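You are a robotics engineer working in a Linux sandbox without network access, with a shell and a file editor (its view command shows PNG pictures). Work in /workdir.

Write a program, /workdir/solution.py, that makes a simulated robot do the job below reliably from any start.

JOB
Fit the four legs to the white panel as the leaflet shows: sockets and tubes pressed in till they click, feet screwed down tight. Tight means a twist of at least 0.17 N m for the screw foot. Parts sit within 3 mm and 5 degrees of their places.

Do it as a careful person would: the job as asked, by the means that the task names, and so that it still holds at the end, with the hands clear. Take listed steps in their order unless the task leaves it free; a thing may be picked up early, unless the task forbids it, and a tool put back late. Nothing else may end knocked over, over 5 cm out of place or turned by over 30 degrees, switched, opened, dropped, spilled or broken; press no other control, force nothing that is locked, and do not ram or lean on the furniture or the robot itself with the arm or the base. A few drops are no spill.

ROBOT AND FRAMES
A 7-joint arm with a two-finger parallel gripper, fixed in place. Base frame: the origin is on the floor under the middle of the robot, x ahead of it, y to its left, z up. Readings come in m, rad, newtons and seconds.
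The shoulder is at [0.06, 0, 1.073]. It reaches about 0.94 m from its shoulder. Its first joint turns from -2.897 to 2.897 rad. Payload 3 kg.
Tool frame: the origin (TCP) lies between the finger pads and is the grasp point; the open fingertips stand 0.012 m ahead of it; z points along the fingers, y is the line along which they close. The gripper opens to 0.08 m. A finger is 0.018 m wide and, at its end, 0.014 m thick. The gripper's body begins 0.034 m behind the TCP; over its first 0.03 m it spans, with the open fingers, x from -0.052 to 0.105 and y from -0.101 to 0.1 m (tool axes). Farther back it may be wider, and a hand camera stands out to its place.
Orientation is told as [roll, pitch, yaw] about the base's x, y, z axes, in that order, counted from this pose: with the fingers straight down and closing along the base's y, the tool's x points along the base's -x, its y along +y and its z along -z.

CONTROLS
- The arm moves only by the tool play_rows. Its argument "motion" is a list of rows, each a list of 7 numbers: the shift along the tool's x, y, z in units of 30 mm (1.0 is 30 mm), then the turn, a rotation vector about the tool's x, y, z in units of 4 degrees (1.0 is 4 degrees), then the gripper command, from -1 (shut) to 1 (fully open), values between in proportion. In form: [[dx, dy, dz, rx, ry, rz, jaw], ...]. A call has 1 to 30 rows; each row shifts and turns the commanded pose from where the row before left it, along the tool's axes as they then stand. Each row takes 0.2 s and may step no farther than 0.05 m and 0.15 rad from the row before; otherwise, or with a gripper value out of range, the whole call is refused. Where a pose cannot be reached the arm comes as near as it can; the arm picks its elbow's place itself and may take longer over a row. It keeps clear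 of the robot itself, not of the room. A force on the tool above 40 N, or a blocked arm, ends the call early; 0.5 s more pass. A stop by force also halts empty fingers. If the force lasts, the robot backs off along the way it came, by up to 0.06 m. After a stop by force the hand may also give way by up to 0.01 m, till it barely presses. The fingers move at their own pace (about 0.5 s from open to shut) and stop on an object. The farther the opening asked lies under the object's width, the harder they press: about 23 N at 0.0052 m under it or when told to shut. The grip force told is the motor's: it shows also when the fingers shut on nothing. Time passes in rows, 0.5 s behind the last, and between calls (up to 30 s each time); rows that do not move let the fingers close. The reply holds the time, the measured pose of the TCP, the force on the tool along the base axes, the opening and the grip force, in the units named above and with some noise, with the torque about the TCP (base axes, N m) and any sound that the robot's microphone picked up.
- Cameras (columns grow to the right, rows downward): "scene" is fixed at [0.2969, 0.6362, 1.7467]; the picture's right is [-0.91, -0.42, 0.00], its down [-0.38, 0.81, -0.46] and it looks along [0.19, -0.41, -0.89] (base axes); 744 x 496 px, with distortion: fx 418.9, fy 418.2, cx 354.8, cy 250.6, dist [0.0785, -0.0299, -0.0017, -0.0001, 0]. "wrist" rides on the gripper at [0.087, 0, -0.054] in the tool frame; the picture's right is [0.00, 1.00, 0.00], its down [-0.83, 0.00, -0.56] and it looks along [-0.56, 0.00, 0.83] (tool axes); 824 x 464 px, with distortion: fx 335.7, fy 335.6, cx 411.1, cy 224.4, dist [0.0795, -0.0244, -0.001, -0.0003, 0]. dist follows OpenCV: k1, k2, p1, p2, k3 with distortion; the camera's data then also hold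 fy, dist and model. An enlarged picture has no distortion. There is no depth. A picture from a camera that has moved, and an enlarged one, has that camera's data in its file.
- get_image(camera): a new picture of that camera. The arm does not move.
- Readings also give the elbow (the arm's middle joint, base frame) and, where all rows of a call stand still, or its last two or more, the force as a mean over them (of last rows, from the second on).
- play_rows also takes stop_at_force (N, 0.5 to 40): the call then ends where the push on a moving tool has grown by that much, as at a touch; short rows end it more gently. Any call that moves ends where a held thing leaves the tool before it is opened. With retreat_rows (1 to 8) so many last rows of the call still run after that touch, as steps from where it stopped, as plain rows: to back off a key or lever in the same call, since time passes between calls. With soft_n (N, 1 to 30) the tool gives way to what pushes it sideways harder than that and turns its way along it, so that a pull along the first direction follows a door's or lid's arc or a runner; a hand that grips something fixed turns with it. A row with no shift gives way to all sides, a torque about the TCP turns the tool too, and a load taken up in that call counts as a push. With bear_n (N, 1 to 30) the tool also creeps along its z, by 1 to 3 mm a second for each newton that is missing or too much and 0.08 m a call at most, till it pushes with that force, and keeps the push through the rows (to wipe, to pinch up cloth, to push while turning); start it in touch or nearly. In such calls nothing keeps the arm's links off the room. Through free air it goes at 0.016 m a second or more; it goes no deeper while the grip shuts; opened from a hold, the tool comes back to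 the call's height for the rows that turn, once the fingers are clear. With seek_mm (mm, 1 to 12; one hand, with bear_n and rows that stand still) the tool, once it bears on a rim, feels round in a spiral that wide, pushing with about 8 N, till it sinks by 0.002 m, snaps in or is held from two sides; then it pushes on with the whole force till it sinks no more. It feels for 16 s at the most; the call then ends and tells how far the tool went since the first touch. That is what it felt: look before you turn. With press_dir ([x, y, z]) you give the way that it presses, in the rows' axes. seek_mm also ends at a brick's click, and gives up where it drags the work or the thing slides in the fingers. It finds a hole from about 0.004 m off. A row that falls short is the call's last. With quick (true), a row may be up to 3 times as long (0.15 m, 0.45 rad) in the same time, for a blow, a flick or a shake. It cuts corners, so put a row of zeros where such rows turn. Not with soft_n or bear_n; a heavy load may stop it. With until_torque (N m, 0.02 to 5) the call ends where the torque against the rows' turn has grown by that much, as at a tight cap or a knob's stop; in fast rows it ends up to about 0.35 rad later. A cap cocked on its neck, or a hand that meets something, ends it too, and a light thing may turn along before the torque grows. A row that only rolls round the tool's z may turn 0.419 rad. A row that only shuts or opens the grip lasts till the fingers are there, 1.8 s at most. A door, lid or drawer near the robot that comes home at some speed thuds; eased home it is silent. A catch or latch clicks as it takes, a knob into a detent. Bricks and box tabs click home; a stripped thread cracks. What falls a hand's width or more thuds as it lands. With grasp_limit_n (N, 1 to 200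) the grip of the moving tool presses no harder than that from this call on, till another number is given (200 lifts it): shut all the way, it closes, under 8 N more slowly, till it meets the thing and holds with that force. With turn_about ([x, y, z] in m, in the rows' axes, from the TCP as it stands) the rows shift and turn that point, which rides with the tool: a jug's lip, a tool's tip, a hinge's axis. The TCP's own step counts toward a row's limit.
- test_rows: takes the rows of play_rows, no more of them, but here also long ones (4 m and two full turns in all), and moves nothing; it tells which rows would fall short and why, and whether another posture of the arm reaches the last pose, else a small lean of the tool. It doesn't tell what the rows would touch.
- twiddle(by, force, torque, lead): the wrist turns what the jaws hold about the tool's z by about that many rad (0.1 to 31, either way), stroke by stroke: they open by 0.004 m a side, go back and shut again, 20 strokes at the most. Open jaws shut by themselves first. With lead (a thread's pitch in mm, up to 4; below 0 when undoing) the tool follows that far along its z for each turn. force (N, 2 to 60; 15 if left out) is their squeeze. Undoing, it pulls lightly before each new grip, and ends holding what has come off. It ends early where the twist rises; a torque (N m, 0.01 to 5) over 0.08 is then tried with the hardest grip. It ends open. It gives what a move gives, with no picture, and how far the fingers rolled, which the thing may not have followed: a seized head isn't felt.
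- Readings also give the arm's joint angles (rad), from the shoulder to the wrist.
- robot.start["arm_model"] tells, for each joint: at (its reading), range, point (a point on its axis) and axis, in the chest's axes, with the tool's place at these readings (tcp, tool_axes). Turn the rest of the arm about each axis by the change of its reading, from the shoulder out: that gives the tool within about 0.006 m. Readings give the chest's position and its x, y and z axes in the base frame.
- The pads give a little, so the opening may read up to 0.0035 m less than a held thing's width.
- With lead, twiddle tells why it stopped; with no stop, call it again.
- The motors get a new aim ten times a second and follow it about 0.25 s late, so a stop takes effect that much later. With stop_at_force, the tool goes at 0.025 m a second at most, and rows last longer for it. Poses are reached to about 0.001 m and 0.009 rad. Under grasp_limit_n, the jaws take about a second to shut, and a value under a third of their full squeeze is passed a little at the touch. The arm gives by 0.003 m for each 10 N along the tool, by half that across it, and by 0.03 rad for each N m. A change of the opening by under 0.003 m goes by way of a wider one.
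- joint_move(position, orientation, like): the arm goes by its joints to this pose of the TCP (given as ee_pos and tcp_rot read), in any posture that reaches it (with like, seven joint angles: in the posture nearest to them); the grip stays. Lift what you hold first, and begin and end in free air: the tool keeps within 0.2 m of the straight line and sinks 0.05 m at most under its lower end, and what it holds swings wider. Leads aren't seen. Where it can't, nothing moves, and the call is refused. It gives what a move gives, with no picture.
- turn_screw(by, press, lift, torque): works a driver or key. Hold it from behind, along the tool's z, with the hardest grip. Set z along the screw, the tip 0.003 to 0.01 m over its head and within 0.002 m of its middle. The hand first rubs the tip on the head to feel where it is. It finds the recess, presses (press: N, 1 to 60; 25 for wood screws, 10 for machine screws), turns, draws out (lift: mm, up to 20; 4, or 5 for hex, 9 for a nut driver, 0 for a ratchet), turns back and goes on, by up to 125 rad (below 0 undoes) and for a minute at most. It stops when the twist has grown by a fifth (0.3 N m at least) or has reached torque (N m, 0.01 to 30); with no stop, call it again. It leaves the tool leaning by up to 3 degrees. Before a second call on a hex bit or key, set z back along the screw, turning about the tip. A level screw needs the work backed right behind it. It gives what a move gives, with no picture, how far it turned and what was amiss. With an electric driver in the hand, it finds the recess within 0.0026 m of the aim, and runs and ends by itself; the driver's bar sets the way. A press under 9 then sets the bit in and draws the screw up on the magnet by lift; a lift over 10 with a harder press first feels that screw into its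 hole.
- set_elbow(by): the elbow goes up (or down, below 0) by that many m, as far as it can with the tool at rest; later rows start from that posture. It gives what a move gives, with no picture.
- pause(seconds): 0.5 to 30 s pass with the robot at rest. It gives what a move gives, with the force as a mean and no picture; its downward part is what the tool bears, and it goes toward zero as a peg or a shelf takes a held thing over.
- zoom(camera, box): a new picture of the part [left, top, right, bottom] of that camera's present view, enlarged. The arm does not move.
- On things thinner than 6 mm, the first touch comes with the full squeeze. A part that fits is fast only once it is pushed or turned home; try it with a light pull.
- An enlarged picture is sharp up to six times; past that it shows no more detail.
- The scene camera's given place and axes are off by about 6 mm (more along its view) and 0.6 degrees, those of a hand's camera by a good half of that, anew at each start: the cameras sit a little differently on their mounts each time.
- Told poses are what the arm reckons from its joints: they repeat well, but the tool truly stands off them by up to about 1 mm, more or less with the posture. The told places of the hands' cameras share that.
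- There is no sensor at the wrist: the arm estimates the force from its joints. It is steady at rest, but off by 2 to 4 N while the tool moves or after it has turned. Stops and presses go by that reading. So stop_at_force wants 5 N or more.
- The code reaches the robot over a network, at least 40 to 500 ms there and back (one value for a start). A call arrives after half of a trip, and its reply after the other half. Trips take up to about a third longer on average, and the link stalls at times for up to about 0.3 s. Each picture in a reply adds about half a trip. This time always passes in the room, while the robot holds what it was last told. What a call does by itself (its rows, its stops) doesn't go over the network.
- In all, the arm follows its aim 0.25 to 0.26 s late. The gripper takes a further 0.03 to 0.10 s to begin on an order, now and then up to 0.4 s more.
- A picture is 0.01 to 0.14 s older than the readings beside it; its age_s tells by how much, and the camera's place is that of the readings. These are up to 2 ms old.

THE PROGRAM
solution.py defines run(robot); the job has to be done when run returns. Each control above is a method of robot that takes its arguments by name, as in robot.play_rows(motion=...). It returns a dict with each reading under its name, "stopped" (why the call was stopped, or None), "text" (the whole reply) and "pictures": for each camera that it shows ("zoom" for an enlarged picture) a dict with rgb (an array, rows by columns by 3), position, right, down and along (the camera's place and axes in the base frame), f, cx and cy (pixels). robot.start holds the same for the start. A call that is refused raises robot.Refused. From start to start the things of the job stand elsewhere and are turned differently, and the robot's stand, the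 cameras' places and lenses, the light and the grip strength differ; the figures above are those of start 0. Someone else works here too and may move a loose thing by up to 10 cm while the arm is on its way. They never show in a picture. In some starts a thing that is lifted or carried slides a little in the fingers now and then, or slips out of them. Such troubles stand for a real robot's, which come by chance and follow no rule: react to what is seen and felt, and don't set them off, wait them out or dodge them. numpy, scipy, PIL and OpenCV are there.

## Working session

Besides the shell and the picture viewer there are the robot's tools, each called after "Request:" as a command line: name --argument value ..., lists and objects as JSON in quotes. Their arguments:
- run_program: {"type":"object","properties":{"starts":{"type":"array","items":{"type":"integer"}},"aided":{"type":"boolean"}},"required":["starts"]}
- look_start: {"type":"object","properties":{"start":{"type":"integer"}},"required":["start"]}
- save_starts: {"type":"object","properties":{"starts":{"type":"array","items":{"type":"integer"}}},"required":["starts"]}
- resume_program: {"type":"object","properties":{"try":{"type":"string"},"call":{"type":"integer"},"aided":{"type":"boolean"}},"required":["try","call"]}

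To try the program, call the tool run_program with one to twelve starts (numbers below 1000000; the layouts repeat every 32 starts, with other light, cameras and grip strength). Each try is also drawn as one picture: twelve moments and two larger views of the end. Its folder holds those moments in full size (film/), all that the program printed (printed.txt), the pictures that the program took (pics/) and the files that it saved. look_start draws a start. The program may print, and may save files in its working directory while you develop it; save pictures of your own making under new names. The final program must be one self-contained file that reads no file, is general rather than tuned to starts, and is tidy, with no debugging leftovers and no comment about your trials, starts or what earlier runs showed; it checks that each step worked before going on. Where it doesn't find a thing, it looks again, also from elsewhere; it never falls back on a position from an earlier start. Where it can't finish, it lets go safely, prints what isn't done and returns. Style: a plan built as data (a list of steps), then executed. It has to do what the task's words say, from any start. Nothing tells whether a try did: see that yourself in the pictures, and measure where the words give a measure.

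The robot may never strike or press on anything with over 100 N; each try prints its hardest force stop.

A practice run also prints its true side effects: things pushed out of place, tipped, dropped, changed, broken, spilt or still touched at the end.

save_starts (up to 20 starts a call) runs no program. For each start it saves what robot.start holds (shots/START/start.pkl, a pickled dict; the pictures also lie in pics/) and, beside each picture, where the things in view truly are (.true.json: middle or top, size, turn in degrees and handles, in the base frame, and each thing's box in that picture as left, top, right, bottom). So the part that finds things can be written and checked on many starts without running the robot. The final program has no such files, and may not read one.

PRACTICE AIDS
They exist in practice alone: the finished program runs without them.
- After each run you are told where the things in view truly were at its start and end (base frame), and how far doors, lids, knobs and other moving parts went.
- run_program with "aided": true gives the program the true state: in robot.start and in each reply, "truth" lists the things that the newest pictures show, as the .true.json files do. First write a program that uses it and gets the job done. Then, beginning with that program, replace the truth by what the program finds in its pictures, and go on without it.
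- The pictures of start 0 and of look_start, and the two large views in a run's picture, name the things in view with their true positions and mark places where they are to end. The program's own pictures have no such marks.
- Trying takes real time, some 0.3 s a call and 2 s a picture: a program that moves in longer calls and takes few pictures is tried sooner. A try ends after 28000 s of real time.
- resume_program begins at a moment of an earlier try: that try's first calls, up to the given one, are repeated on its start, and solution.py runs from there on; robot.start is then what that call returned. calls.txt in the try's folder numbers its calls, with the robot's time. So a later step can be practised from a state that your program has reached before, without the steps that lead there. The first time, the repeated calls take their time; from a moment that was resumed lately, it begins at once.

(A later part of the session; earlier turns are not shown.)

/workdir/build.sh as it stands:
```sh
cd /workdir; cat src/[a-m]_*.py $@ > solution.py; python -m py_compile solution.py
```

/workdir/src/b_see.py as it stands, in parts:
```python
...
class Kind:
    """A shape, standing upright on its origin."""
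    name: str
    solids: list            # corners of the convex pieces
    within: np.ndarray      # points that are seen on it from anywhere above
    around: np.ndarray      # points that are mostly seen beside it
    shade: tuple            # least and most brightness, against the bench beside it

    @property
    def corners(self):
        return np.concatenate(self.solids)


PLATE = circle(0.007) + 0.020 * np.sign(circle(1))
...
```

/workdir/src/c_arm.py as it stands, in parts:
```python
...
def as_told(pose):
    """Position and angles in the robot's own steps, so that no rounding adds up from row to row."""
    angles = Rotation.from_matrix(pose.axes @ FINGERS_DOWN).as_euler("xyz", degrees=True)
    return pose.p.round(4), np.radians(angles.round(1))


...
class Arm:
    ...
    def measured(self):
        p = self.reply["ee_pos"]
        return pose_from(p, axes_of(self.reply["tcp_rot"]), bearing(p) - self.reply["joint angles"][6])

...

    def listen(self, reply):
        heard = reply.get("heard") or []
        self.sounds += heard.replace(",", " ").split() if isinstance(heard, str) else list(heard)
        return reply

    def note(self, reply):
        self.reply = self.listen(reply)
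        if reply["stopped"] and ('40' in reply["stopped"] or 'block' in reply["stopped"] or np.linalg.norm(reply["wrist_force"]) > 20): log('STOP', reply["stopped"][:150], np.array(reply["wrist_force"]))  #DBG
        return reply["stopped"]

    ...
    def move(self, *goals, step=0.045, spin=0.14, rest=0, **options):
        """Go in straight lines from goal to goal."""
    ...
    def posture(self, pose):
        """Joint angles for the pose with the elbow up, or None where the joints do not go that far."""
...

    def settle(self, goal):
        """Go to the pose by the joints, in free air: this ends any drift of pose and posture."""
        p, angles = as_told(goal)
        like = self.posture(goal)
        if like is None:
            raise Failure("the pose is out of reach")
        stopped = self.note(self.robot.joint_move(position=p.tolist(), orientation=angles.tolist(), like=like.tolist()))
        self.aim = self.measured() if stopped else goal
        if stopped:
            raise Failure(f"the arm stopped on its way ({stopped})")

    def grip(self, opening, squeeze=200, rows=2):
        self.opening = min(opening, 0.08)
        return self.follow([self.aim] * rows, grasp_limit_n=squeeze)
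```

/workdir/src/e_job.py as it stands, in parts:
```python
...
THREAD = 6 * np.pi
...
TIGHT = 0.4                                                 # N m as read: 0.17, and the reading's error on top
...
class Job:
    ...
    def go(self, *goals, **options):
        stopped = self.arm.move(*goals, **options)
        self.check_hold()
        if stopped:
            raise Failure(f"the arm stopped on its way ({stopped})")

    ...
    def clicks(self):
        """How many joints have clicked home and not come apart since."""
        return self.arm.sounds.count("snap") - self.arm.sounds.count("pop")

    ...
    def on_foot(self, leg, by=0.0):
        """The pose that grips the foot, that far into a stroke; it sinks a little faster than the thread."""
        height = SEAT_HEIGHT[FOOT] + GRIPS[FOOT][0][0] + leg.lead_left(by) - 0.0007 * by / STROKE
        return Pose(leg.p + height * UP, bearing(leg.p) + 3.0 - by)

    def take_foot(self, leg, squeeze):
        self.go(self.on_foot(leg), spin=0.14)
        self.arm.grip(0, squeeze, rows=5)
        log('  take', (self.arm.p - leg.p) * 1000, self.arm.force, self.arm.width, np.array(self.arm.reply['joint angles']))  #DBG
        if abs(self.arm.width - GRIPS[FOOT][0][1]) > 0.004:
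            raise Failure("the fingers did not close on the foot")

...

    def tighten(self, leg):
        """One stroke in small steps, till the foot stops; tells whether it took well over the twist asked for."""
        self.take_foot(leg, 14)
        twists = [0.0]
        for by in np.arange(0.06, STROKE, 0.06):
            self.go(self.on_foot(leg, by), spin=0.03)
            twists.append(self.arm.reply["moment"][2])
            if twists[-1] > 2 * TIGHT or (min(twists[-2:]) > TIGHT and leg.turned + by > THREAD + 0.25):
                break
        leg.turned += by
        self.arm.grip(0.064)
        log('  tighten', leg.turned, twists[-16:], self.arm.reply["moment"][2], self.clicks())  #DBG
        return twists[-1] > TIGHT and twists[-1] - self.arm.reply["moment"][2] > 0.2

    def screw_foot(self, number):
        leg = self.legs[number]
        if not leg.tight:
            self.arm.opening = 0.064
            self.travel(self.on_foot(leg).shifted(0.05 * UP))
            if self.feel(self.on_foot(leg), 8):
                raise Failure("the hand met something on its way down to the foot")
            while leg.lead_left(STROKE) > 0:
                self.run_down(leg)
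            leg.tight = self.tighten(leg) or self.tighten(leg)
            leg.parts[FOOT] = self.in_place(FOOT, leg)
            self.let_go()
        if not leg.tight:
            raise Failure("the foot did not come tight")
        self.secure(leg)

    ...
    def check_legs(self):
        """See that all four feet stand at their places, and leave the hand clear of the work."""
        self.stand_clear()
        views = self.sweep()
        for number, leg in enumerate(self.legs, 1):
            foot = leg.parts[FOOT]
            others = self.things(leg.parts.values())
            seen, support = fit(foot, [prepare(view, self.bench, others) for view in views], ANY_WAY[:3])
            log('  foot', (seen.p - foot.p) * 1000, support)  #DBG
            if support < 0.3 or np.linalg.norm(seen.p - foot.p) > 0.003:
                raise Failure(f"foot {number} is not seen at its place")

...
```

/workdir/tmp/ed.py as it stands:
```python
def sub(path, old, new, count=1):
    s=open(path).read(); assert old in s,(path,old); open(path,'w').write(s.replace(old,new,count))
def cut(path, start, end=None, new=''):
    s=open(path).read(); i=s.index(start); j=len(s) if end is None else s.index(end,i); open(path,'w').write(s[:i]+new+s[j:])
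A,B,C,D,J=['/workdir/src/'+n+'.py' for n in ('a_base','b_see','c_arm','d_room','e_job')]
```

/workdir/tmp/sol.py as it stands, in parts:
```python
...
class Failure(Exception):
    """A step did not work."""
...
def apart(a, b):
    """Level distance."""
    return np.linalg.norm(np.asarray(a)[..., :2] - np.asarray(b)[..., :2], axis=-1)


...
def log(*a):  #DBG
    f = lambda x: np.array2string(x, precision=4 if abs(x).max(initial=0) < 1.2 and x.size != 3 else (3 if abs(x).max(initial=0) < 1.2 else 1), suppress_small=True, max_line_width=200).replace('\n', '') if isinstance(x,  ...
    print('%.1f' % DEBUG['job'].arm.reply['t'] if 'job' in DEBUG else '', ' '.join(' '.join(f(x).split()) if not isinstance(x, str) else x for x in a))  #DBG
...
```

```bash
cd /workdir && for d in runs/081_* ; do echo $d; grep -E "stroke|tighten" $d/printed.txt | awk '/stroke/{s=s" "$(NF-1)} /tighten/{$1="";$2=""; print s" ||"$0; s=""}' | tr -d , | cut -c1-170; done; cat src/x_screw.py | head -95
```

```text
runs/081_start76
 0.05 0.09 0.07 0.07 ||  19.18 [0.0 0.04 0.19 0.23 0.19 0.31 0.36 0.33 0.32 0.39 0.33 0.29 0.59 0.79] 0.18 7
 -0.08 -0.07 -0.01 -0.06 ||  19.12 [0.0 0.04 0.02 0.08 0.05 0.1 0.18 0.22 0.23 0.2 0.38 0.52 0.54] -0.01 7
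 -0.03 -0.02 -0.06 -0.01 ||  19.18 [0.0 -0.01 -0.02 0.03 0.1 0.15 0.22 0.22 0.28 0.3 0.17 0.4 0.49 0.41] -0.08 7
 0.23 -0.02 0.09 0.09 ||  19.12 [0.0 0.25 0.27 0.27 0.2 0.19 0.3 0.35 0.24 0.53 0.58 0.5 0.43] 0.03 7
runs/081_start77
 -0.04 -0.09 -0.12 -0.09 ||  19.24 [0.0 0.01 0.02 0.05 0.03 0.09 0.1 0.11 0.17 0.2 0.28 0.33 0.27 0.5 0.45] -0.02 7
 -0.07 -0.02 -0.18 -0.1 ||  19.66 [0.11 0.19 0.24 0.29 0.22 0.36 0.3 0.35 0.38 0.35 0.22 0.16 0.13 0.37 0.54 0.52] -0.04 7
 -0.15 0.07 -0.14 0 ||  19.18 [0.0 0.14 0.2 0.16 0.23 0.22 0.33 0.37 0.42 0.42 0.44 0.38 0.52 0.48] 0.03 7
 -0.11 -0.18 -0.18 -0.15 ||  19.36 [0.47 0.33 0.18 0.08 0.09 0.49 0.6 0.55 0.42 0.44 0.37 0.24 0.1 0.3 0.49 0.49] -0.02 7
runs/081_start78
 0.19 0.13 0.34 0.27 ||  19.24 [0.0 -0.1 -0.07 0.01 0.07 0.06 0.25 0.31 0.25 0.37 0.31 0.33 0.23 0.59 0.65] 0.01 7
 0.27 0.45 0.36 0.25 ||  19.12 [0.0 0.04 0.08 0.1 0.04 0.08 0.21 0.15 0.25 0.45 0.46 0.49 0.49] 0.23 7
 0.42 0.39 0.32 0.33 ||  19.24 [0.0 0.28 0.21 0.16 0.17 0.09 0.32 0.28 0.24 0.29 0.18 0.37 0.31 0.43 0.49] 0.2 7
 0.15 0.14 0.15 0.14 ||  19.3 [0.0 -0.03 0.03 0.06 0.1 0.05 0.01 0.09 0.06 0.1 0.3 0.34 0.14 0.17 0.52 0.62] 0.07 7
runs/081_start79
 0.25 0.26 0.2 0.24 ||  19.18 [0.0 0.05 0.1 0.08 0.13 0.22 0.25 0.23 0.23 0.34 0.36 0.35 0.56 0.56] 0.05 7
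 0.28 0.14 0.12 0.14 ||  19.12 [0.0 -0.01 0.02 0.12 0.15 0.19 0.21 0.29 0.29 0.31 0.53 0.55 0.54] 0.02 7
 0.26 0.22 0.38 0.33 ||  19.12 [0.0 0.1 0.12 0.13 0.16 0.25 0.19 0.28 0.36 0.5 0.5 0.47 0.45] 0.14 7
 0.15 0.19 0.16 0.18 ||  19.12 [0.0 0.01 0.03 0.06 0.1 0.13 0.17 0.24 0.31 0.36 0.37 0.7 0.55] 0.02 7
runs/081_start80
 -0.21 -0.26 -0.27 -0.18 ||  19.78 [0.21 0.23 0.25 0.2 0.17 0.37 0.58 0.4 0.34 0.43 0.4 0.33 0.16 0.19 0.57 0.55] -0.03 7
 -0.23 -0.22 -0.28 -0.4 ||  19.66 [0.25 0.29 0.28 0.12 0.22 0.38 0.33 0.32 0.07 0.12 0.39 0.45 0.4 0.39 0.42 0.44] -0.08 7
 -0.39 -0.33 -0.38 -0.46 ||  22.96 [0.0 0.0 -0.02 -0.15 0.08 -0.08 -0.21 -0.36 -0.03 0.07 -0.01 0.08 0.0 0.08 -0.16 -0.22] -0.54 7
 ||  27.52 [0.07 0.09 -0.01 0.1 0.0 -0.14 -0.12 -0.4 -0.21 0.09 0.1 0.01 0.05 0.06 -0.13 -0.36] -0.56 7
 ||  27.64 [0.0 0.57 0.63] 0.14 7
 -0.31 -0.28 -0.24 -0.26 ||  19.72 [0.12 0.03 0.06 0.18 0.25 0.42 0.37 0.42 0.4 0.3 0.38 0.03 -0.1 0.13 0.45 0.45] -0.13 7
runs/081_start81
 0.89 0.93 0.75 0.71 ||  19.12 [0.0 -0.04 -0.14 -0.1 0.18 0.19 0.15 0.2 0.23 0.45 0.67 0.64 0.41] -0.08 7
 0.87 0.9 0.9 0.84 ||  19.54 [0.16 0.19 0.26 0.26 0.35 0.59 0.58 0.47 0.32 0.55 0.34 0.38 0.2 0.36 0.68 0.56] 0.14 7
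 0.72 0.69 0.87 0.75 ||  19.18 [0.0 -0.08 -0.06 -0.05 0.01 0.14 -0.01 0.11 0.15 0.12 0.2 0.36 0.47 0.44] 0.02 7
 0.74 0.65 0.68 0.62 ||  19.3 [0.0 -0.15 0.01 -0.08 -0.02 0.21 0.19 0.19 0.22 0.28 0.35 0.19 -0.01 0.05 0.43 0.63] 0.03 7
runs/081_start82
 0.22 0.27 0.25 0.18 ||  19.12 [0.0 0.11 0.14 0.23 0.21 0.4 0.34 0.26 0.22 0.39 0.62 0.63 0.45] 0 7
 0.26 0.39 0.3 0.47 ||  19.36 [0.27 0.32 0.01 0.05 0.18 0.19 0.2 0.44 0.34 0.58 0.36 0.13 0.27 0.27 0.49 0.67] 0.23 7
 0.19 0.13 0.31 0.14 ||  19.12 [0.0 0.03 0.08 0.1 0.23 0.16 0.36 0.45 0.32 0.5 0.27 0.47 0.55] 0.13 7
 -0.03 -0.03 0 0.16 ||  20.98 [0.24 0.26 0.29 0.03 -0.26 -0.02 0.41 0.4 0.42 0.35 0.3 0.18 0.14 0.04 0.45 0.43] -0.04 7
runs/081_start83
 0.46 0.53 0.47 0.5 ||  19.42 [0.06 0.1 0.13 0.1 0.27 0.24 0.26 0.26 0.32 0.31 0.32 0.26 0.12 0.09 0.43 0.55] -0.05 7
 0.49 0.43 0.54 0.53 ||  19.12 [0.0 0.14 -0.02 -0.05 -0.05 0.13 0.11 0.14 0.18 0.24 0.26 0.52 0.49] 0.12 7
 0.45 0.58 0.56 0.43 ||  19.42 [0.1 0.14 0.25 0.29 0.28 0.24 0.3 0.32 0.42 0.39 0.33 0.29 0.26 0.2 0.42 0.48] 0.04 7
 0.34 0.26 0.28 0.32 ||  20.02 [0.32 0.31 0.25 0.13 0.18 0.46 0.4 0.35 0.45 0.35 0.2 0.29 0.16 0.36 0.54 0.47] -0.13 7
runs/081_start84
 -0.27 -0.37 -0.32 -0.3 ||  22.96 [0.13 0.18 0.15 0.1 -0.05 -0.08 -0.1 -0.22 -0.15 0.01 0.09 0.07 0.08 0.0 -0.1 -0.16] -0.45 7
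 ||  23.56 [0.0 0.48 0.27 0.23 0.19 0.24 0.21 0.11 0.0 0.43 0.55] -0.11 7
 -0.22 -0.26 -0.19 -0.33 ||  19.12 [0.0 0.07 0.01 0.08 0.18 0.17 0.17 0.19 0.27 0.27 0.51 0.58 0.42] 0.05 7
 -0.18 -0.17 -0.2 -0.16 ||  19.12 [0.0 0.09 0.07 0.11 0.21 0.36 0.4 0.32 0.47 0.39 0.64 0.63 0.5] -0.04 7
 -0.23 -0.27 -0.26 -0.19 ||  19.18 [0.0 0.01 0.07 0.17 0.22 0.15 0.19 0.17 0.3 0.24 0.25 0.33 0.62 0.55] 0.05 7
runs/081_start85
 -0.01 -0.05 -0.05 -0.03 ||  19.12 [0.0 0.01 0.01 0.08 0.15 0.21 0.19 0.03 0.02 0.3 0.19 0.43 0.51] -0.11 7
 0.03 0.01 0.07 0.07 ||  19.6 [0.13 0.1 0.18 0.28 0.27 0.42 0.34 0.23 0.44 0.39 0.28 0.34 0.14 0.1 0.51 0.64] 0.07 7
 0.1 0.11 0.23 0.14 ||  19.12 [0.0 0.0 -0.01 0.02 0.13 0.19 0.24 0.28 0.31 0.41 0.43 0.68 0.65] -0.01 7
 0.15 0.2 0.14 0.11 ||  19.12 [0.0 0.14 0.21 0.22 0.26 0.34 0.2 0.37 0.37 0.44 0.4 0.64 0.64] 0.06 7
runs/081_start86
 -0.31 -0.28 -0.32 -0.38 ||  19.24 [0.0 0.1 0.1 0.12 0.16 0.29 0.29 0.35 0.38 0.37 0.39 0.21 0.33 0.61 0.71] 0.07 7
 -0.5 -0.53 -0.45 ||  22.54 [-0.16 -0.33 -0.37 -0.46 -0.1 -0.13 -0.02 -0.1 -0.11 -0.04 -0.14 -0.26 -0.42 -0.11 -0.12 -0.08] -0.66 7
 ||  22.84 [0.0 0.24 -0.02 0.04 0.42 0.44] -0.19 7
 -0.35 -0.48 -0.45 -0.33 ||  19.3 [0.0 0.08 0.16 0.05 0.0 0.06 0.06 0.07 0.22 0.17 0.25 0.2 0.25 0.27 0.42 0.57] 0.14 7
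 -0.42 -0.45 -0.44 -0.44 ||  19.12 [0.0 0.04 0.0 0.04 0.17 0.13 0.23 0.22 0.31 0.27 0.65 0.58 0.42] -0.06 7
runs/081_start87
def setup(robot, xy=(0.67639, 0.17726)):
    job = Job(robot); DEBUG['job'] = job
    job.panel = np.array([0.596, 0.05, 0.0005]); job.leaflet = Thing(LEAFLET, np.array([0.863, 0.114, 0.74]), turn(0.035 * UP))
    job.legs = [Leg(p) for p in panel_points(job.panel, LEG_PLACES)]
    leg = job.legs[0]; leg.p = at_height(xy, PANEL_Z)
    for l in job.legs:
        for k in (SOCKET, TUBE) + ((FOOT,) if l is leg else ()): l.parts[k] = Thing(k, l.p + SEAT_HEIGHT[k] * UP)
    return job, job.arm, leg
def truth(job, leg):
    r = job.robot.zoom(camera='wrist', box=[300, 150, 520, 400])
    return [(t['name'][-4:], t['yaw'], t['foot_top_z'][1]) for t in r['truth'] if apart(t['centre'], leg.p) < 0.03]
def on_head(leg, yaw, turned, extra=0):
    return Pose(leg.p + (0.104 + extra + max(0.0, PITCH * (3 - turned / (2 * np.pi)))) * UP, yaw)
def centre(job, leg, z, yaws):
    job.mount = np.array([-0.0004, 0.0017, -0.0047, -0.0033, -0.0018, 0.0014]); job.bench = np.array([107., 96, 81])
    LEG = Kind('leg', [s + h * UP for k, h in ((SOCKET, -0.01), (TUBE, 0.005), (FOOT, z - 0.032 - PANEL_Z)) for s in k.solids[:3 if k is TUBE else 2]], FOOT.within + 0.08 * UP, None, None)
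    out = []
    for yaw in yaws:
        job.go(Pose(at_height(leg.p, z + 0.03), yaw), rest=3)
        v = job.look()
        for part in job.fitted():
            if part.kind is not FOOT:
                for c in part.kind.solids[:2]:
                    if part.kind is SOCKET: cv2.fillConvexPoly(v.free, cv2.convexHull(v.project(part.place(c)).astype(np.int32)), 0)
        t, s = fit(Thing(FOOT, at_height(leg.p, z - 0.032)), [v], np.diag([.002, .002, .0001, 0, 0, 0])[:3], (0.003, 0.0015, 0.001))
        log('centre', yaw, (t.p - leg.p)[:2] * 1000, s); out.append(t.p)
    return np.mean(out, axis=0)
def land(job, goal, tol=0.00015):
    arm = job.arm; bias = np.zeros(3)
    for k in range(6):
        g = goal.shifted(bias)
        job.go(replace(g, yaw=g.yaw + 0.1), g, spin=0.05, rest=2)
        e = at_height(arm.p - goal.p, 0); log('  land', e[:2] * 1000, arm.reply['tcp_rot'])
        if np.linalg.norm(e) < tol: break
        bias -= 0.7 * e
def loaded(arm, pose, D):
    e = np.array(arm.reply['elbow']); out = heading(bearing(pose.p))
    lev = [((pose.p - j) @ out, j[2] - pose.p[2], k) for j, k in ((SHOULDER, 4500), (e, 3500))] + [(0.088, 0.21, 2000)]
    zz = 0.0003 + sum(r * r / k for r, h, k in lev); xz = sum(r * h / k for r, h, k in lev); tz = sum(r / k for r, h, k in lev)
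    return Pose(pose.p - D * (zz * UP + xz * out), pose.yaw, pose.lean - D * tz * out)
def swing(arm, goal):
    p, angles = as_told(goal)
    like = np.array(arm.reply['joint angles']); like[6] -= goal.yaw - arm.aim.yaw
    stopped = arm.note(arm.robot.joint_move(position=p.tolist(), orientation=angles.tolist(), like=like.tolist()))
    arm.aim = arm.measured() if stopped else goal
    return ((np.array(arm.reply['joint angles']) - like) * 1000)[[0, 2]], stopped
def jm(arm, P, like):
    p, a = as_told(P); arm.note(arm.robot.joint_move(position=p.tolist(), orientation=a.tolist(), like=[float(v) for v in like])); arm.aim = P
def left(q2, q7): return [1.33, q2, -0.45 - 0.72 * q2, 1.76, 0.2 + 0.87 * q2, 0.3 + 0.8 * q2, q7]
def zoom_on(job, p, radius):
    v = job.look(); px = v.project(p + at_height(circle(radius), 0))
    box = np.r_[px.min(axis=0), px.max(axis=0)].round().astype(int).tolist()
    r = job.robot.zoom(camera='wrist', box=box)
    return v.picture, r['pictures']['zoom'], box
def rim(job, c):
    job.mount = np.array([-0.0004, 0.0017, -0.0047, -0.0033, -0.0018, 0.0014])
    r = job.robot.zoom(camera='wrist', box=[280, 305, 545, 455]); v = View(r['pictures']['zoom'], job.mount); yaw = job.arm.aim.yaw
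    th = yaw + np.radians(np.arange(-95, 95.1, 0.5)); rad = np.arange(0.021, 0.029, 0.00005)
    pts = c + rad[None, :, None] * np.stack([np.cos(th), np.sin(th), 0 * th], 1)[:, None]
    im = sample(cv2.GaussianBlur(v.rgb, (0, 0), 1), v.project(pts))
    g = np.linalg.norm(im[:, 4:] - im[:, :-4], axis=2); e = rad[2:-2][g.argmax(1)]
    A = np.stack([np.ones_like(th), np.cos(th - yaw), np.sin(th - yaw), np.cos(16 * th), np.sin(16 * th)], 1)
    s = least_squares(lambda x: A @ x - e * 1e3, [24, 0, 0, 0, 0], loss='cauchy', f_scale=0.15)
    return yaw, s.x[1], s.x[2], [(t['yaw'], t['foot_top_z'][1]) for t in r['truth'] if apart(t['centre'], c) < 0.03 and t['name'][-4:] == 'foot']
def rim_centre(job, pose, top, yaws):
    R = []
    for y in yaws:
        swing(job.arm, replace(pose, yaw=y)); R.append(rim(job, at_height(pose.p, top)))
    y, a, l = np.array([r[:3] for r in R]).T
    e1 = np.linalg.lstsq(np.c_[-np.sin(y), np.cos(y), y * 0 + 1], l, rcond=None)[0]; e2 = np.linalg.lstsq(np.c_[np.cos(y), np.sin(y), y * 0 + 1], a, rcond=None)[0]
    log('  rim', pose.p[:2], e1.round(2).tolist(), e2.round(2).tolist(), R[-1][3])
    return at_height(pose.p[:2] + e1[:2] / 1000, PANEL_Z)
def stroke(arm, goal, n, squeeze=4, **kw):
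    a = arm.aim; poses = [a] * 5 + [a.toward(goal, (k + 1) / n) for k in range(n)] + [goal] * 4
    rows = arm.rows_through(poses)
    for row in rows[:n + 6]: row[6] = -1
    stopped = arm.note(arm.robot.play_rows(motion=rows, grasp_limit_n=squeeze, **kw))
    arm.aim = arm.measured() if stopped else goal
    return stopped
def chain(model, q):
    axes, shift, points = np.eye(3), SHOULDER * UP, []
    for point, axis, angle in zip(np.array(model["point"]), np.array(model["axis"]), q - model["at"]):
        points.append(axes @ point + shift)
        axes = axes @ turn(angle * axis)
        shift = points[-1] - axes @ point
    return axes @ model["tcp"] + shift, axes @ np.transpose(model["tool_axes"]), points[3]
def posture(arm, pose, z):
    def misses(q):
        p, axes, elbow = chain(arm.model, q)
        return np.r_[p - pose.p, (axes - pose.axes).ravel(), elbow[2] - z]
    b = bearing(pose.p)
    return least_squares(misses, [b + 1.1, 1.3, -1.4, 1.8, 1.3, 1.3, b - 0.6 - pose.yaw]).x
```

```bash
cd /workdir && sed -n 260,266p runs/081_start77/printed.txt | cut -c1-700; awk '$2>1990 && $2<2070' runs/081_start77/calls.txt | tr '\n' ';'; ls runs/081_start77/pics | tail -50 | tr '\n' ' '
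```

```text
screw down foot 4: the arm stopped on its way (stopped in row 2: the held thing left the tool; the commanded pose is now the measured one)
2013.9 TRUTH [('cket', 0.521, 0.174, 0.776, 18), ('tube', 0.516, -0.078, 0.807, 0), ('foot', 0.676, -0.079, 0.851, 0), ('cket', 0.516, -0.078, 0.766, 0), ('tube', 0.531, 0.167, 0.815, 18), ('foot', 0.541, 0.158, 0.857, 18), ('cket', 0.676, 0.177, 0.766, 0), ('tube', 0.676, 0.177, 0.807, 0), ('foot', 0.516, -0.078, 0.851, 0), ('cket', 0.676, -0.079, 0.766, 0), ('tube', 0.676, -0.079, 0.807, 0), ('foot', 0.676, 0.177, 0.851, 0), ('anel', 0.596, 0.049, 0.749, 0), ('flet', 0.92, 0.12, 0.873, 0)]
2013.9 == screw down foot 4
2045.7 stock [0.925 0.119 0.74 ] 158 [] []
screw down foot 4: the hand met something on its way down to the foot
2061.5 TRUTH [('cket', 0.519, 0.174, 0.775, 15), ('tube', 0.516, -0.078, 0.807, 0), ('foot', 0.676, -0.079, 0.851, 0), ('cket', 0.516, -0.078, 0.766, 0), ('tube', 0.526, 0.167, 0.815, 15), ('foot', 0.534, 0.159, 0.857, 15), ('cket', 0.676, 0.177, 0.766, 0), ('tube', 0.676, 0.177, 0.807, 0), ('foot', 0.516, -0.078, 0.851, 0), ('cket', 0.676, -0.079, 0.766, 0), ('tube', 0.676, -0.079, 0.807, 0), ('foot', 0.676, 0.177, 0.851, 0), ('anel', 0.596, 0.049, 0.749, 0), ('flet', 0.92, 0.12, 0.873, 0)]
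2061.5 == screw down foot 4
918 1991.5 s play_rows;919 1992.7 s play_rows;920 1994.0 s play_rows;921 1995.3 s play_rows;922 1996.8 s play_rows;923 1998.7 s play_rows;924 2000.0 s play_rows;925 2001.2 s play_rows;926 2002.6 s play_rows;927 2003.8 s play_rows;928 2005.2 s play_rows;929 2006.5 s play_rows;930 2008.2 s play_rows;931 2009.5 s play_rows;932 2010.8 s play_rows;933 2012.7 s play_rows;934 2013.9 s play_rows;935 2014.3 s get_image;936 2016.0 s play_rows;937 2017.7 s play_rows;938 2020.3 s play_rows;939 2022.6 s joint_move;940 2024.0 s play_rows;941 2025.5 s play_rows;942 2029.0 s play_rows;943 2029.4 s get_image;944 2032.2 s play_rows;945 2032.7 s get_image;946 2035.8 s play_rows;947 2036.1 s get_image;948 2039.2 s play_rows;949 2039.6 s get_image;950 2042.3 s play_rows;951 2042.7 s get_image;952 2045.7 s play_rows;953 2046.1 s get_image;954 2056.6 s play_rows;955 2057.8 s joint_move;956 2059.1 s play_rows;957 2061.5 s play_rows;958 2061.9 s get_image;959 2063.3 s play_rows;960 2065.1 s play_rows;530_wrist.json 530_wrist.png 532_wrist.json 532_wrist.png 534_wrist.json 534_wrist.png 536_wrist.json 536_wrist.png 538_wrist.json 538_wrist.png 542_wrist.json 542_wrist.png 546_wrist.json 546_wrist.png 551_wrist.json 551_wrist.png 555_wrist.json 555_wrist.png 557_wrist.json 557_wrist.png 564_wrist.json 564_wrist.png 572_wrist.json 572_wrist.png 574_wrist.json 574_wrist.png 583_wrist.json 583_wrist.png 591_wrist.json 591_wrist.png 593_wrist.json 593_wrist.png 602_wrist.json 602_wrist.png 610_wrist.json 610_wrist.png 612_wrist.json 612_wrist.png 626_wrist.json 626_wrist.png 630_wrist.json 630_wrist.png 635_wrist.json 635_wrist.png 639_wrist.json 639_wrist.png 641_wrist.json 641_wrist.png 649_wrist.json 649_wrist.png 
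```

```bash
cd /workdir && cp -r src tmp/src_v4 && python - <<'E'
exec(open('tmp/ed.py').read())
cut(J, "    def tighten(self, leg):", "    def screw_foot", '''    def tighten(self, leg):
        """A short stroke in small steps, till the foot stops; tells whether it took well over the twist asked for."""
        self.take_foot(leg, 14)
        twists = [0.0]
        for by in np.arange(0.06, 1.25, 0.06):
            self.go(self.on_foot(leg, by), spin=0.03)
            twists.append(self.arm.twist)
            if np.mean(twists[-2:]) > TIGHT and leg.turned + by > THREAD + 0.25:
                break
        leg.turned += by
        self.arm.grip(0.064)
        log('  tighten', leg.turned, twists, self.arm.twist, self.clicks())  #DBG
        return np.mean(twists[-2:]) > max(TIGHT, self.arm.twist + 0.2)

''')
sub(J, "leg.tight = self.tighten(leg) or self.tighten(leg)", "leg.tight = any(self.tighten(leg) for _ in range(5))")
sub(J, "if support < 0.3 or np.linalg.norm(seen.p - foot.p) > 0.003:", "if support < 0.3 or max(apart(seen.p, foot.p), seen.p[2] - foot.p[2]) > 0.003:")
sub(C, '''    def listen(self, reply):''', '''    @property
    def twist(self):
        return self.reply["moment"][2]

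    def listen(self, reply):''')
cut(C, "    def settle(self, goal):", "    def grip", '''    def settle(self, goal):
        """End any drift of pose and posture at the goal: by the joints, or by rows where things are too near for that."""
        p, angles = as_told(goal)
        like = self.posture(goal)
        if like is None:
            raise Failure("the pose is out of reach")
        try:
            reply = self.robot.joint_move(position=p.tolist(), orientation=angles.tolist(), like=like.tolist())
        except self.robot.Refused:
            log('REFUSED', (self.p - goal.p) * 1000, np.array(self.reply['joint angles']) - like)  #DBG
            self.move(goal, rest=2)
            self.aim = self.measured()
            return
        stopped = self.note(reply)
        self.aim = self.measured() if stopped else goal
        if stopped:
            raise Failure(f"the arm stopped on its way ({stopped})")

''')
E
bash build.sh
```

```text
(no output)
```

Request:
run_program --starts '[87,88,89,90,91,92,93,94,95,96,97,98]' --aided true

```text
start 87: the program ran to its end; ended at 1232 s after 603 calls; force stops 0; side effects: none; picture: runs/082_start87/film.png
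truly, at the start (base frame, m): leg socket middle [0.523, 0.441, 0.758], turned 165.0 degrees; leg tube middle [0.571, -0.295, 0.784], turned -13.0 degrees; screw foot middle [0.536, -0.381, 0.756], turned 111.0 degrees; leg socket middle [0.642, 0.615, 0.758], turned -152.0 degrees; leg tube middle [0.727, -0.292, 0.784], turned -118.0 degrees; screw foot middle [0.735, -0.114, 0.756], turned -5.0 degrees; leg socket middle [0.64, 0.409, 0.758], turned -105.0 degrees; leg tube middle [0.868, -0.112, 0.784], turned -80.0 degrees; screw foot middle [0.554, -0.164, 0.756], turned 94.0 degrees; leg socket middle [0.504, 0.604, 0.758], turned 134.0 degrees; leg tube middle [0.454, -0.112, 0.784], turned 22.0 degrees; screw foot middle [0.538, -0.082, 0.756], turned -115.0 degrees
truly, at the end (base frame, m): leg socket middle [0.516, 0.022, 0.766], turned 89.0 degrees; leg tube middle [0.516, 0.278, 0.807], turned -36.0 degrees; screw foot middle [0.676, 0.278, 0.851], turned 90.0 degrees; leg socket middle [0.516, 0.278, 0.766], turned 179.0 degrees; leg tube middle [0.676, 0.278, 0.807], turned -166.0 degrees; screw foot middle [0.516, 0.278, 0.851], turned -34.0 degrees; leg socket middle [0.676, 0.278, 0.766], turned -1.0 degrees; leg tube middle [0.516, 0.022, 0.807], turned -2.0 degrees; screw foot middle [0.676, 0.022, 0.851], turned -121.0 degrees; leg socket middle [0.676, 0.022, 0.766], turned 180.0 degrees; leg tube middle [0.676, 0.022, 0.807], turned 150.0 degrees; screw foot middle [0.516, 0.022, 0.851], turned -173.0 degrees; bottom panel middle [0.596, 0.15, 0.749], turned -90.0 degrees

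start 88: the program ran to its end; ended at 1244 s after 637 calls; force stops 0; side effects: none; picture: runs/082_start88/film.png
truly, at the start (base frame, m): leg socket middle [0.792, 0.237, 0.758], turned 55.0 degrees; leg tube middle [0.494, -0.498, 0.784], turned 8.0 degrees; screw foot middle [0.436, -0.264, 0.756], turned -123.0 degrees; leg socket middle [0.471, 0.402, 0.758], turned -73.0 degrees; leg tube middle [0.692, -0.338, 0.784], turned -135.0 degrees; screw foot middle [0.466, -0.408, 0.756], turned -49.0 degrees; leg socket middle [0.515, 0.25, 0.758], turned -96.0 degrees; leg tube middle [0.834, -0.31, 0.784], turned -35.0 degrees; screw foot middle [0.585, -0.254, 0.756], turned -29.0 degrees; leg socket middle [0.688, 0.287, 0.758], turned -49.0 degrees; leg tube middle [0.768, -0.086, 0.784], turned -77.0 degrees; screw foot middle [0.752, -0.415, 0.756], turned 111.0 degrees; bottom panel middle [0.596, 0.0, 0.749], turned -90.0 degrees
truly, at the end (base frame, m): leg socket middle [0.676, 0.128, 0.766], turned -91.0 degrees; leg tube middle [0.676, 0.128, 0.807], turned -40.0 degrees; screw foot middle [0.676, -0.128, 0.851], turned 23.0 degrees; leg socket middle [0.516, -0.128, 0.766], turned -91.0 degrees; leg tube middle [0.516, 0.128, 0.807], turned -159.0 degrees; screw foot middle [0.676, 0.128, 0.851], turned -91.0 degrees; leg socket middle [0.516, 0.128, 0.766], turned 179.0 degrees; leg tube middle [0.516, -0.128, 0.807], turned 48.0 degrees; screw foot middle [0.516, 0.128, 0.851], turned -33.0 degrees; leg socket middle [0.676, -0.128, 0.766], turned 89.0 degrees; leg tube middle [0.676, -0.128, 0.807], turned 49.0 degrees; screw foot middle [0.516, -0.128, 0.851], turned 179.0 degrees; bottom panel middle [0.596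, 0.0, 0.749], turned -90.0 degrees

start 89: the program ran to its end; ended at 1179 s after 577 calls; force stops 0; side effects: none; picture: runs/082_start89/film.png
truly, at the start (base frame, m): leg socket middle [0.759, 0.369, 0.758], turned 65.0 degrees; leg tube middle [0.645, -0.429, 0.784], turned -114.0 degrees; screw foot middle [0.624, -0.238, 0.756], turned -47.0 degrees; leg socket middle [0.466, 0.597, 0.758], turned 70.0 degrees; leg tube middle [0.412, -0.148, 0.784], turned 133.0 degrees; screw foot middle [0.584, -0.326, 0.756], turned -146.0 degrees; leg socket middle [0.636, 0.35, 0.758], turned -73.0 degrees; leg tube middle [0.629, -0.154, 0.784], turned 68.0 degrees; screw foot middle [0.408, 0.032, 0.756], turned 20.0 degrees; leg socket middle [0.481, 0.491, 0.758], turned -22.0 degrees; leg tube middle [0.528, -0.124, 0.784], turned 130.0 degrees; screw foot middle [0.777, -0.319, 0.756], turned -168.0 degrees
truly, at the end (base frame, m): leg socket middle [0.516, 0.227, 0.766], turned -1.0 degrees; leg tube middle [0.516, 0.227, 0.807], turned -119.0 degrees; screw foot middle [0.676, 0.227, 0.851], turned -87.0 degrees; leg socket middle [0.676, -0.029, 0.766], turned 89.0 degrees; leg tube middle [0.516, -0.029, 0.807], turned -164.0 degrees; screw foot middle [0.516, 0.227, 0.851], turned -153.0 degrees; leg socket middle [0.516, -0.029, 0.766], turned 179.0 degrees; leg tube middle [0.676, 0.227, 0.807], turned 16.0 degrees; screw foot middle [0.516, -0.029, 0.851], turned 59.0 degrees; leg socket middle [0.676, 0.227, 0.766], turned 89.0 degrees; leg tube middle [0.676, -0.029, 0.807], turned -98.0 degrees; screw foot middle [0.676, -0.029, 0.851], turned -42.0 degrees; bottom panel middle [0.596, 0.099, 0.749], turned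 -90.0 degrees

start 90: the program ran to its end; ended at 1172 s after 574 calls; force stops 0; side effects: none; picture: runs/082_start90/film.png
truly, at the start (base frame, m): leg socket middle [0.6, 0.378, 0.758], turned 109.0 degrees; leg tube middle [0.74, -0.268, 0.784], turned 81.0 degrees; screw foot middle [0.429, -0.237, 0.756], turned -61.0 degrees; leg socket middle [0.497, 0.403, 0.758], turned 100.0 degrees; leg tube middle [0.721, -0.194, 0.784], turned -143.0 degrees; screw foot middle [0.47, -0.361, 0.756], turned 177.0 degrees; leg socket middle [0.449, 0.553, 0.758], turned 26.0 degrees; leg tube middle [0.624, -0.353, 0.784], turned 128.0 degrees; screw foot middle [0.615, -0.167, 0.756], turned 130.0 degrees; leg socket middle [0.567, 0.53, 0.758], turned 59.0 degrees; leg tube middle [0.459, -0.151, 0.784], turned -172.0 degrees; screw foot middle [0.525, -0.265, 0.756], turned -29.0 degrees; bottom panel middle [0.596, 0.1, 0.749], turned -90.0 degrees
truly, at the end (base frame, m): leg socket middle [0.516, -0.029, 0.766], turned 89.0 degrees; leg tube middle [0.516, 0.227, 0.807], turned 58.0 degrees; screw foot middle [0.516, -0.029, 0.851], turned 12.0 degrees; leg socket middle [0.516, 0.227, 0.766], turned 89.0 degrees; leg tube middle [0.676, 0.227, 0.807], turned 163.0 degrees; screw foot middle [0.516, 0.227, 0.851], turned 169.0 degrees; leg socket middle [0.676, 0.227, 0.766], turned 179.0 degrees; leg tube middle [0.676, -0.029, 0.807], turned -83.0 degrees; screw foot middle [0.676, 0.227, 0.851], turned 80.0 degrees; leg socket middle [0.676, -0.029, 0.766], turned 89.0 degrees; leg tube middle [0.516, -0.029, 0.807], turned -102.0 degrees; screw foot middle [0.676, -0.029, 0.851], turned 113.0 degrees; bottom panel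 middle [0.596, 0.099, 0.749], turned -90.0 degrees

start 91: the program ran to its end; ended at 1269 s after 623 calls; force stops 0; side effects: none; picture: runs/082_start91/film.png
truly, at the start (base frame, m): leg socket middle [0.433, 0.416, 0.758], turned -34.0 degrees; leg tube middle [0.621, -0.283, 0.784], turned 68.0 degrees; screw foot middle [0.419, -0.101, 0.756], turned -19.0 degrees; leg socket middle [0.528, 0.349, 0.758], turned -72.0 degrees; leg tube middle [0.869, -0.377, 0.784], turned 83.0 degrees; screw foot middle [0.531, -0.337, 0.756], turned 99.0 degrees; leg socket middle [0.459, 0.257, 0.758], turned -106.0 degrees; leg tube middle [0.847, -0.233, 0.784], turned -148.0 degrees; screw foot middle [0.441, -0.31, 0.756], turned -55.0 degrees; leg socket middle [0.656, 0.257, 0.758], turned -59.0 degrees; leg tube middle [0.73, -0.396, 0.784], turned 30.0 degrees; screw foot middle [0.428, -0.393, 0.756], turned 152.0 degrees; bottom panel middle [0.596, 0.0, 0.749], turned -90.0 degrees
truly, at the end (base frame, m): leg socket middle [0.516, -0.128, 0.766], turned -91.0 degrees; leg tube middle [0.676, 0.128, 0.807], turned 7.0 degrees; screw foot middle [0.516, -0.128, 0.851], turned 44.0 degrees; leg socket middle [0.676, 0.128, 0.766], turned 179.0 degrees; leg tube middle [0.516, -0.128, 0.807], turned -163.0 degrees; screw foot middle [0.676, 0.128, 0.851], turned 41.0 degrees; leg socket middle [0.516, 0.128, 0.766], turned 179.0 degrees; leg tube middle [0.676, -0.128, 0.807], turned -26.0 degrees; screw foot middle [0.676, -0.128, 0.851], turned 98.0 degrees; leg socket middle [0.676, -0.128, 0.766], turned -1.0 degrees; leg tube middle [0.516, 0.128, 0.807], turned 8.0 degrees; screw foot middle [0.516, 0.128, 0.851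], turned 148.0 degrees; bottom panel middle [0.596, 0.0, 0.749], turned -90.0 degrees

start 92: the program ran to its end; ended at 1275 s after 709 calls; force stops 0; side effects: none; picture: runs/082_start92/film.png
truly, at the start (base frame, m): leg socket middle [0.614, 0.402, 0.758], turned -54.0 degrees; leg tube middle [0.615, -0.107, 0.784], turned -17.0 degrees; screw foot middle [0.406, -0.176, 0.756], turned 0.0 degrees; leg socket middle [0.559, 0.581, 0.758], turned -85.0 degrees; leg tube middle [0.564, -0.208, 0.784], turned 96.0 degrees; screw foot middle [0.593, -0.314, 0.756], turned -119.0 degrees; leg socket middle [0.664, 0.548, 0.758], turned -149.0 degrees; leg tube middle [0.752, -0.104, 0.784], turned 1.0 degrees; screw foot middle [0.414, -0.072, 0.756], turned 128.0 degrees; leg socket middle [0.426, 0.469, 0.758], turned -53.0 degrees; leg tube middle [0.681, -0.238, 0.784], turned 122.0 degrees; screw foot middle [0.506, -0.138, 0.756], turned -20.0 degrees
truly, at the end (base frame, m): leg socket middle [0.676, 0.022, 0.766], turned -1.0 degrees; leg tube middle [0.516, 0.278, 0.807], turned -124.0 degrees; screw foot middle [0.676, 0.022, 0.851], turned 134.0 degrees; leg socket middle [0.676, 0.278, 0.766], turned 89.0 degrees; leg tube middle [0.516, 0.022, 0.807], turned 158.0 degrees; screw foot middle [0.676, 0.278, 0.851], turned -155.0 degrees; leg socket middle [0.516, 0.278, 0.766], turned 179.0 degrees; leg tube middle [0.676, 0.278, 0.807], turned -61.0 degrees; screw foot middle [0.516, 0.022, 0.851], turned -180.0 degrees; leg socket middle [0.516, 0.022, 0.766], turned -91.0 degrees; leg tube middle [0.676, 0.022, 0.807], turned -109.0 degrees; screw foot middle [0.516, 0.278, 0.851], turned -51.0 degrees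; bottom panel middle [0.596, 0.15, 0.749], turned -90.0 degrees

start 93: the program ran to its end; ended at 1065 s after 568 calls; force stops 0; side effects: none; picture: runs/082_start93/film.png
truly, at the start (base frame, m): leg socket middle [0.459, 0.368, 0.758], turned -160.0 degrees; leg tube middle [0.484, -0.318, 0.784], turned 63.0 degrees; screw foot middle [0.424, -0.21, 0.756], turned 141.0 degrees; leg socket middle [0.672, 0.435, 0.758], turned 127.0 degrees; leg tube middle [0.801, -0.322, 0.784], turned 68.0 degrees; screw foot middle [0.659, -0.369, 0.756], turned -64.0 degrees; leg socket middle [0.566, 0.318, 0.758], turned -110.0 degrees; leg tube middle [0.692, -0.183, 0.784], turned -6.0 degrees; screw foot middle [0.591, -0.451, 0.756], turned 94.0 degrees; leg socket middle [0.581, 0.401, 0.758], turned 14.0 degrees; leg tube middle [0.765, -0.155, 0.784], turned 5.0 degrees; screw foot middle [0.562, -0.211, 0.756], turned 77.0 degrees
truly, at the end (base frame, m): leg socket middle [0.466, 0.178, 0.766], turned 180.0 degrees; leg tube middle [0.466, 0.178, 0.807], turned 61.0 degrees; screw foot middle [0.465, -0.078, 0.851], turned -139.0 degrees; leg socket middle [0.625, -0.078, 0.766], turned 179.0 degrees; leg tube middle [0.465, -0.078, 0.807], turned 163.0 degrees; screw foot middle [0.626, 0.178, 0.851], turned -103.0 degrees; leg socket middle [0.465, -0.078, 0.766], turned 179.0 degrees; leg tube middle [0.626, 0.178, 0.807], turned -56.0 degrees; screw foot middle [0.466, 0.178, 0.851], turned 83.0 degrees; leg socket middle [0.626, 0.178, 0.766], turned 179.0 degrees; leg tube middle [0.625, -0.078, 0.807], turned 105.0 degrees; screw foot middle [0.625, -0.078, 0.851], turned -154.0 degrees; bottom panel middle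 [0.546, 0.05, 0.749], turned -90.0 degrees

start 94: the program ran to its end; ended at 1147 s after 607 calls; force stops 0; side effects: none; picture: runs/082_start94/film.png
truly, at the start (base frame, m): leg socket middle [0.443, 0.398, 0.758], turned -156.0 degrees; leg tube middle [0.406, -0.037, 0.784], turned -24.0 degrees; screw foot middle [0.424, -0.119, 0.756], turned 56.0 degrees; leg socket middle [0.523, 0.494, 0.758], turned -15.0 degrees; leg tube middle [0.791, -0.338, 0.784], turned -165.0 degrees; screw foot middle [0.501, -0.317, 0.756], turned -104.0 degrees; leg socket middle [0.546, 0.407, 0.758], turned 27.0 degrees; leg tube middle [0.627, -0.188, 0.784], turned -37.0 degrees; screw foot middle [0.513, -0.126, 0.756], turned -125.0 degrees; leg socket middle [0.662, 0.389, 0.758], turned -99.0 degrees; leg tube middle [0.709, -0.251, 0.784], turned -157.0 degrees; screw foot middle [0.829, -0.099, 0.756], turned 163.0 degrees; bottom panel middle [0.596, 0.15, 0.749], turned -90.0 degrees
truly, at the end (base frame, m): leg socket middle [0.516, 0.278, 0.766], turned 89.0 degrees; leg tube middle [0.676, 0.022, 0.807], turned 86.0 degrees; screw foot middle [0.516, 0.022, 0.851], turned 120.0 degrees; leg socket middle [0.676, 0.022, 0.766], turned -1.0 degrees; leg tube middle [0.516, 0.022, 0.807], turned -69.0 degrees; screw foot middle [0.516, 0.278, 0.851], turned -121.0 degrees; leg socket middle [0.516, 0.022, 0.766], turned -1.0 degrees; leg tube middle [0.516, 0.278, 0.807], turned -71.0 degrees; screw foot middle [0.676, 0.022, 0.851], turned 4.0 degrees; leg socket middle [0.676, 0.278, 0.766], turned -1.0 degrees; leg tube middle [0.676, 0.278, 0.807], turned 158.0 degrees; screw foot middle [0.676, 0.278, 0.851], turned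 105.0 degrees; bottom panel middle [0.596, 0.15, 0.749], turned -90.0 degrees

start 95: the program ran to its end; ended at 1246 s after 583 calls; force stops 0; side effects: none; picture: runs/082_start95/film.png
truly, at the start (base frame, m): leg socket middle [0.426, 0.378, 0.758], turned 83.0 degrees; leg tube middle [0.374, 0.018, 0.784], turned 45.0 degrees; screw foot middle [0.352, -0.065, 0.756], turned -100.0 degrees; leg socket middle [0.463, 0.567, 0.758], turned -23.0 degrees; leg tube middle [0.658, -0.241, 0.784], turned 170.0 degrees; screw foot middle [0.527, -0.257, 0.756], turned 58.0 degrees; leg socket middle [0.36, 0.2, 0.758], turned -117.0 degrees; leg tube middle [0.73, -0.267, 0.784], turned 87.0 degrees; screw foot middle [0.465, -0.389, 0.756], turned -20.0 degrees; leg socket middle [0.576, 0.422, 0.758], turned 144.0 degrees; leg tube middle [0.623, -0.378, 0.784], turned 156.0 degrees; screw foot middle [0.737, -0.12, 0.756], turned 8.0 degrees; bottom panel middle [0.546, 0.1, 0.749], turned -90.0 degrees
truly, at the end (base frame, m): leg socket middle [0.626, 0.227, 0.766], turned 179.0 degrees; leg tube middle [0.465, -0.028, 0.807], turned 92.0 degrees; screw foot middle [0.465, -0.028, 0.851], turned -59.0 degrees; leg socket middle [0.625, -0.029, 0.766], turned -1.0 degrees; leg tube middle [0.466, 0.228, 0.807], turned 145.0 degrees; screw foot middle [0.625, -0.029, 0.851], turned -162.0 degrees; leg socket middle [0.466, 0.228, 0.766], turned 179.0 degrees; leg tube middle [0.626, 0.227, 0.807], turned 39.0 degrees; screw foot middle [0.626, 0.227, 0.851], turned -48.0 degrees; leg socket middle [0.465, -0.028, 0.766], turned 89.0 degrees; leg tube middle [0.625, -0.029, 0.807], turned -55.0 degrees; screw foot middle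 [0.466, 0.228, 0.851], turned -21.0 degrees; bottom panel middle [0.546, 0.1, 0.749], turned -90.0 degrees

start 96: the program ran to its end; ended at 1108 s after 577 calls; force stops 0; side effects: none; picture: runs/082_start96/film.png
truly, at the start (base frame, m): leg socket middle [0.394, 0.358, 0.758], turned -14.0 degrees; leg tube middle [0.556, -0.484, 0.784], turned 91.0 degrees; screw foot middle [0.357, -0.147, 0.756], turned 36.0 degrees; leg socket middle [0.456, 0.568, 0.758], turned 165.0 degrees; leg tube middle [0.404, -0.231, 0.784], turned -44.0 degrees; screw foot middle [0.457, -0.373, 0.756], turned -13.0 degrees; leg socket middle [0.632, 0.318, 0.758], turned -81.0 degrees; leg tube middle [0.589, -0.265, 0.784], turned -87.0 degrees; screw foot middle [0.644, -0.431, 0.756], turned -23.0 degrees; leg socket middle [0.564, 0.43, 0.758], turned -77.0 degrees; leg tube middle [0.738, -0.271, 0.784], turned -23.0 degrees; screw foot middle [0.494, -0.235, 0.756], turned -125.0 degrees; bottom panel middle [0.546, 0.05, 0.749], turned -90.0 degrees
truly, at the end (base frame, m): leg socket middle [0.465, 0.178, 0.766], turned -90.0 degrees; leg tube middle [0.625, 0.178, 0.807], turned 68.0 degrees; screw foot middle [0.465, -0.078, 0.851], turned 100.0 degrees; leg socket middle [0.625, -0.078, 0.766], turned 179.0 degrees; leg tube middle [0.465, -0.078, 0.807], turned 34.0 degrees; screw foot middle [0.465, 0.178, 0.851], turned -22.0 degrees; leg socket middle [0.465, -0.078, 0.766], turned -91.0 degrees; leg tube middle [0.625, -0.078, 0.807], turned 48.0 degrees; screw foot middle [0.625, 0.178, 0.851], turned -50.0 degrees; leg socket middle [0.625, 0.178, 0.766], turned 90.0 degrees; leg tube middle [0.465, 0.178, 0.807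], turned -47.0 degrees; screw foot middle [0.625, -0.078, 0.851], turned 13.0 degrees; bottom panel middle [0.545, 0.05, 0.749], turned -90.0 degrees

start 97: the program ran to its end; ended at 1256 s after 589 calls; force stops 0; side effects: none; picture: runs/082_start97/film.png
truly, at the start (base frame, m): leg socket middle [0.498, 0.498, 0.758], turned -14.0 degrees; leg tube middle [0.65, -0.367, 0.784], turned 4.0 degrees; screw foot middle [0.633, -0.475, 0.756], turned 21.0 degrees; leg socket middle [0.716, 0.484, 0.758], turned 97.0 degrees; leg tube middle [0.728, -0.341, 0.784], turned -26.0 degrees; screw foot middle [0.531, -0.194, 0.756], turned 174.0 degrees; leg socket middle [0.697, 0.349, 0.758], turned 83.0 degrees; leg tube middle [0.815, -0.154, 0.784], turned -96.0 degrees; screw foot middle [0.454, -0.366, 0.756], turned -66.0 degrees; leg socket middle [0.475, 0.362, 0.758], turned 152.0 degrees; leg tube middle [0.641, -0.26, 0.784], turned -145.0 degrees; screw foot middle [0.44, -0.189, 0.756], turned -14.0 degrees; bottom panel middle [0.596, 0.05, 0.749], turned -90.0 degrees
truly, at the end (base frame, m): leg socket middle [0.515, -0.078, 0.766], turned -91.0 degrees; leg tube middle [0.675, -0.078, 0.807], turned 153.0 degrees; screw foot middle [0.675, 0.178, 0.851], turned -11.0 degrees; leg socket middle [0.515, 0.178, 0.766], turned -91.0 degrees; leg tube middle [0.515, 0.178, 0.807], turned -49.0 degrees; screw foot middle [0.675, -0.078, 0.851], turned -50.0 degrees; leg socket middle [0.675, 0.178, 0.766], turned -91.0 degrees; leg tube middle [0.515, -0.078, 0.807], turned -72.0 degrees; screw foot middle [0.515, 0.178, 0.851], turned -64.0 degrees; leg socket middle [0.675, -0.078, 0.766], turned 179.0 degrees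; leg tube middle [0.675, 0.178, 0.807], turned 172.0 degrees; screw foot middle [0.515, -0.078, 0.851], turned 9.0 degrees; bottom panel middle [0.595, 0.05, 0.749], turned -90.0 degrees

start 98: the program ran to its end; ended at 1162 s after 619 calls; force stops 0; side effects: none; picture: runs/082_start98/film.png
truly, at the start (base frame, m): leg socket middle [0.441, 0.519, 0.758], turned -76.0 degrees; leg tube middle [0.614, -0.198, 0.784], turned -176.0 degrees; screw foot middle [0.489, -0.107, 0.756], turned -18.0 degrees; leg socket middle [0.737, 0.409, 0.758], turned 172.0 degrees; leg tube middle [0.702, -0.11, 0.784], turned 11.0 degrees; screw foot middle [0.409, -0.016, 0.756], turned -142.0 degrees; leg socket middle [0.628, 0.449, 0.758], turned -173.0 degrees; leg tube middle [0.43, -0.217, 0.784], turned -61.0 degrees; screw foot middle [0.605, -0.346, 0.756], turned 93.0 degrees; leg socket middle [0.599, 0.533, 0.758], turned 177.0 degrees; leg tube middle [0.728, -0.246, 0.784], turned 168.0 degrees; screw foot middle [0.51, -0.245, 0.756], turned 66.0 degrees
truly, at the end (base frame, m): leg socket middle [0.675, 0.021, 0.766], turned -1.0 degrees; leg tube middle [0.516, 0.277, 0.807], turned 160.0 degrees; screw foot middle [0.675, 0.021, 0.851], turned 140.0 degrees; leg socket middle [0.516, 0.277, 0.766], turned 179.0 degrees; leg tube middle [0.675, 0.021, 0.807], turned 128.0 degrees; screw foot middle [0.515, 0.021, 0.851], turned -99.0 degrees; leg socket middle [0.676, 0.277, 0.766], turned -1.0 degrees; leg tube middle [0.515, 0.021, 0.807], turned 15.0 degrees; screw foot middle [0.676, 0.277, 0.851], turned 57.0 degrees; leg socket middle [0.515, 0.021, 0.766], turned 89.0 degrees; leg tube middle [0.676, 0.277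, 0.807], turned 120.0 degrees; screw foot middle [0.516, 0.277, 0.851], turned 54.0 degrees; bottom panel middle [0.596, 0.149, 0.749], turned -90.0 degrees
```

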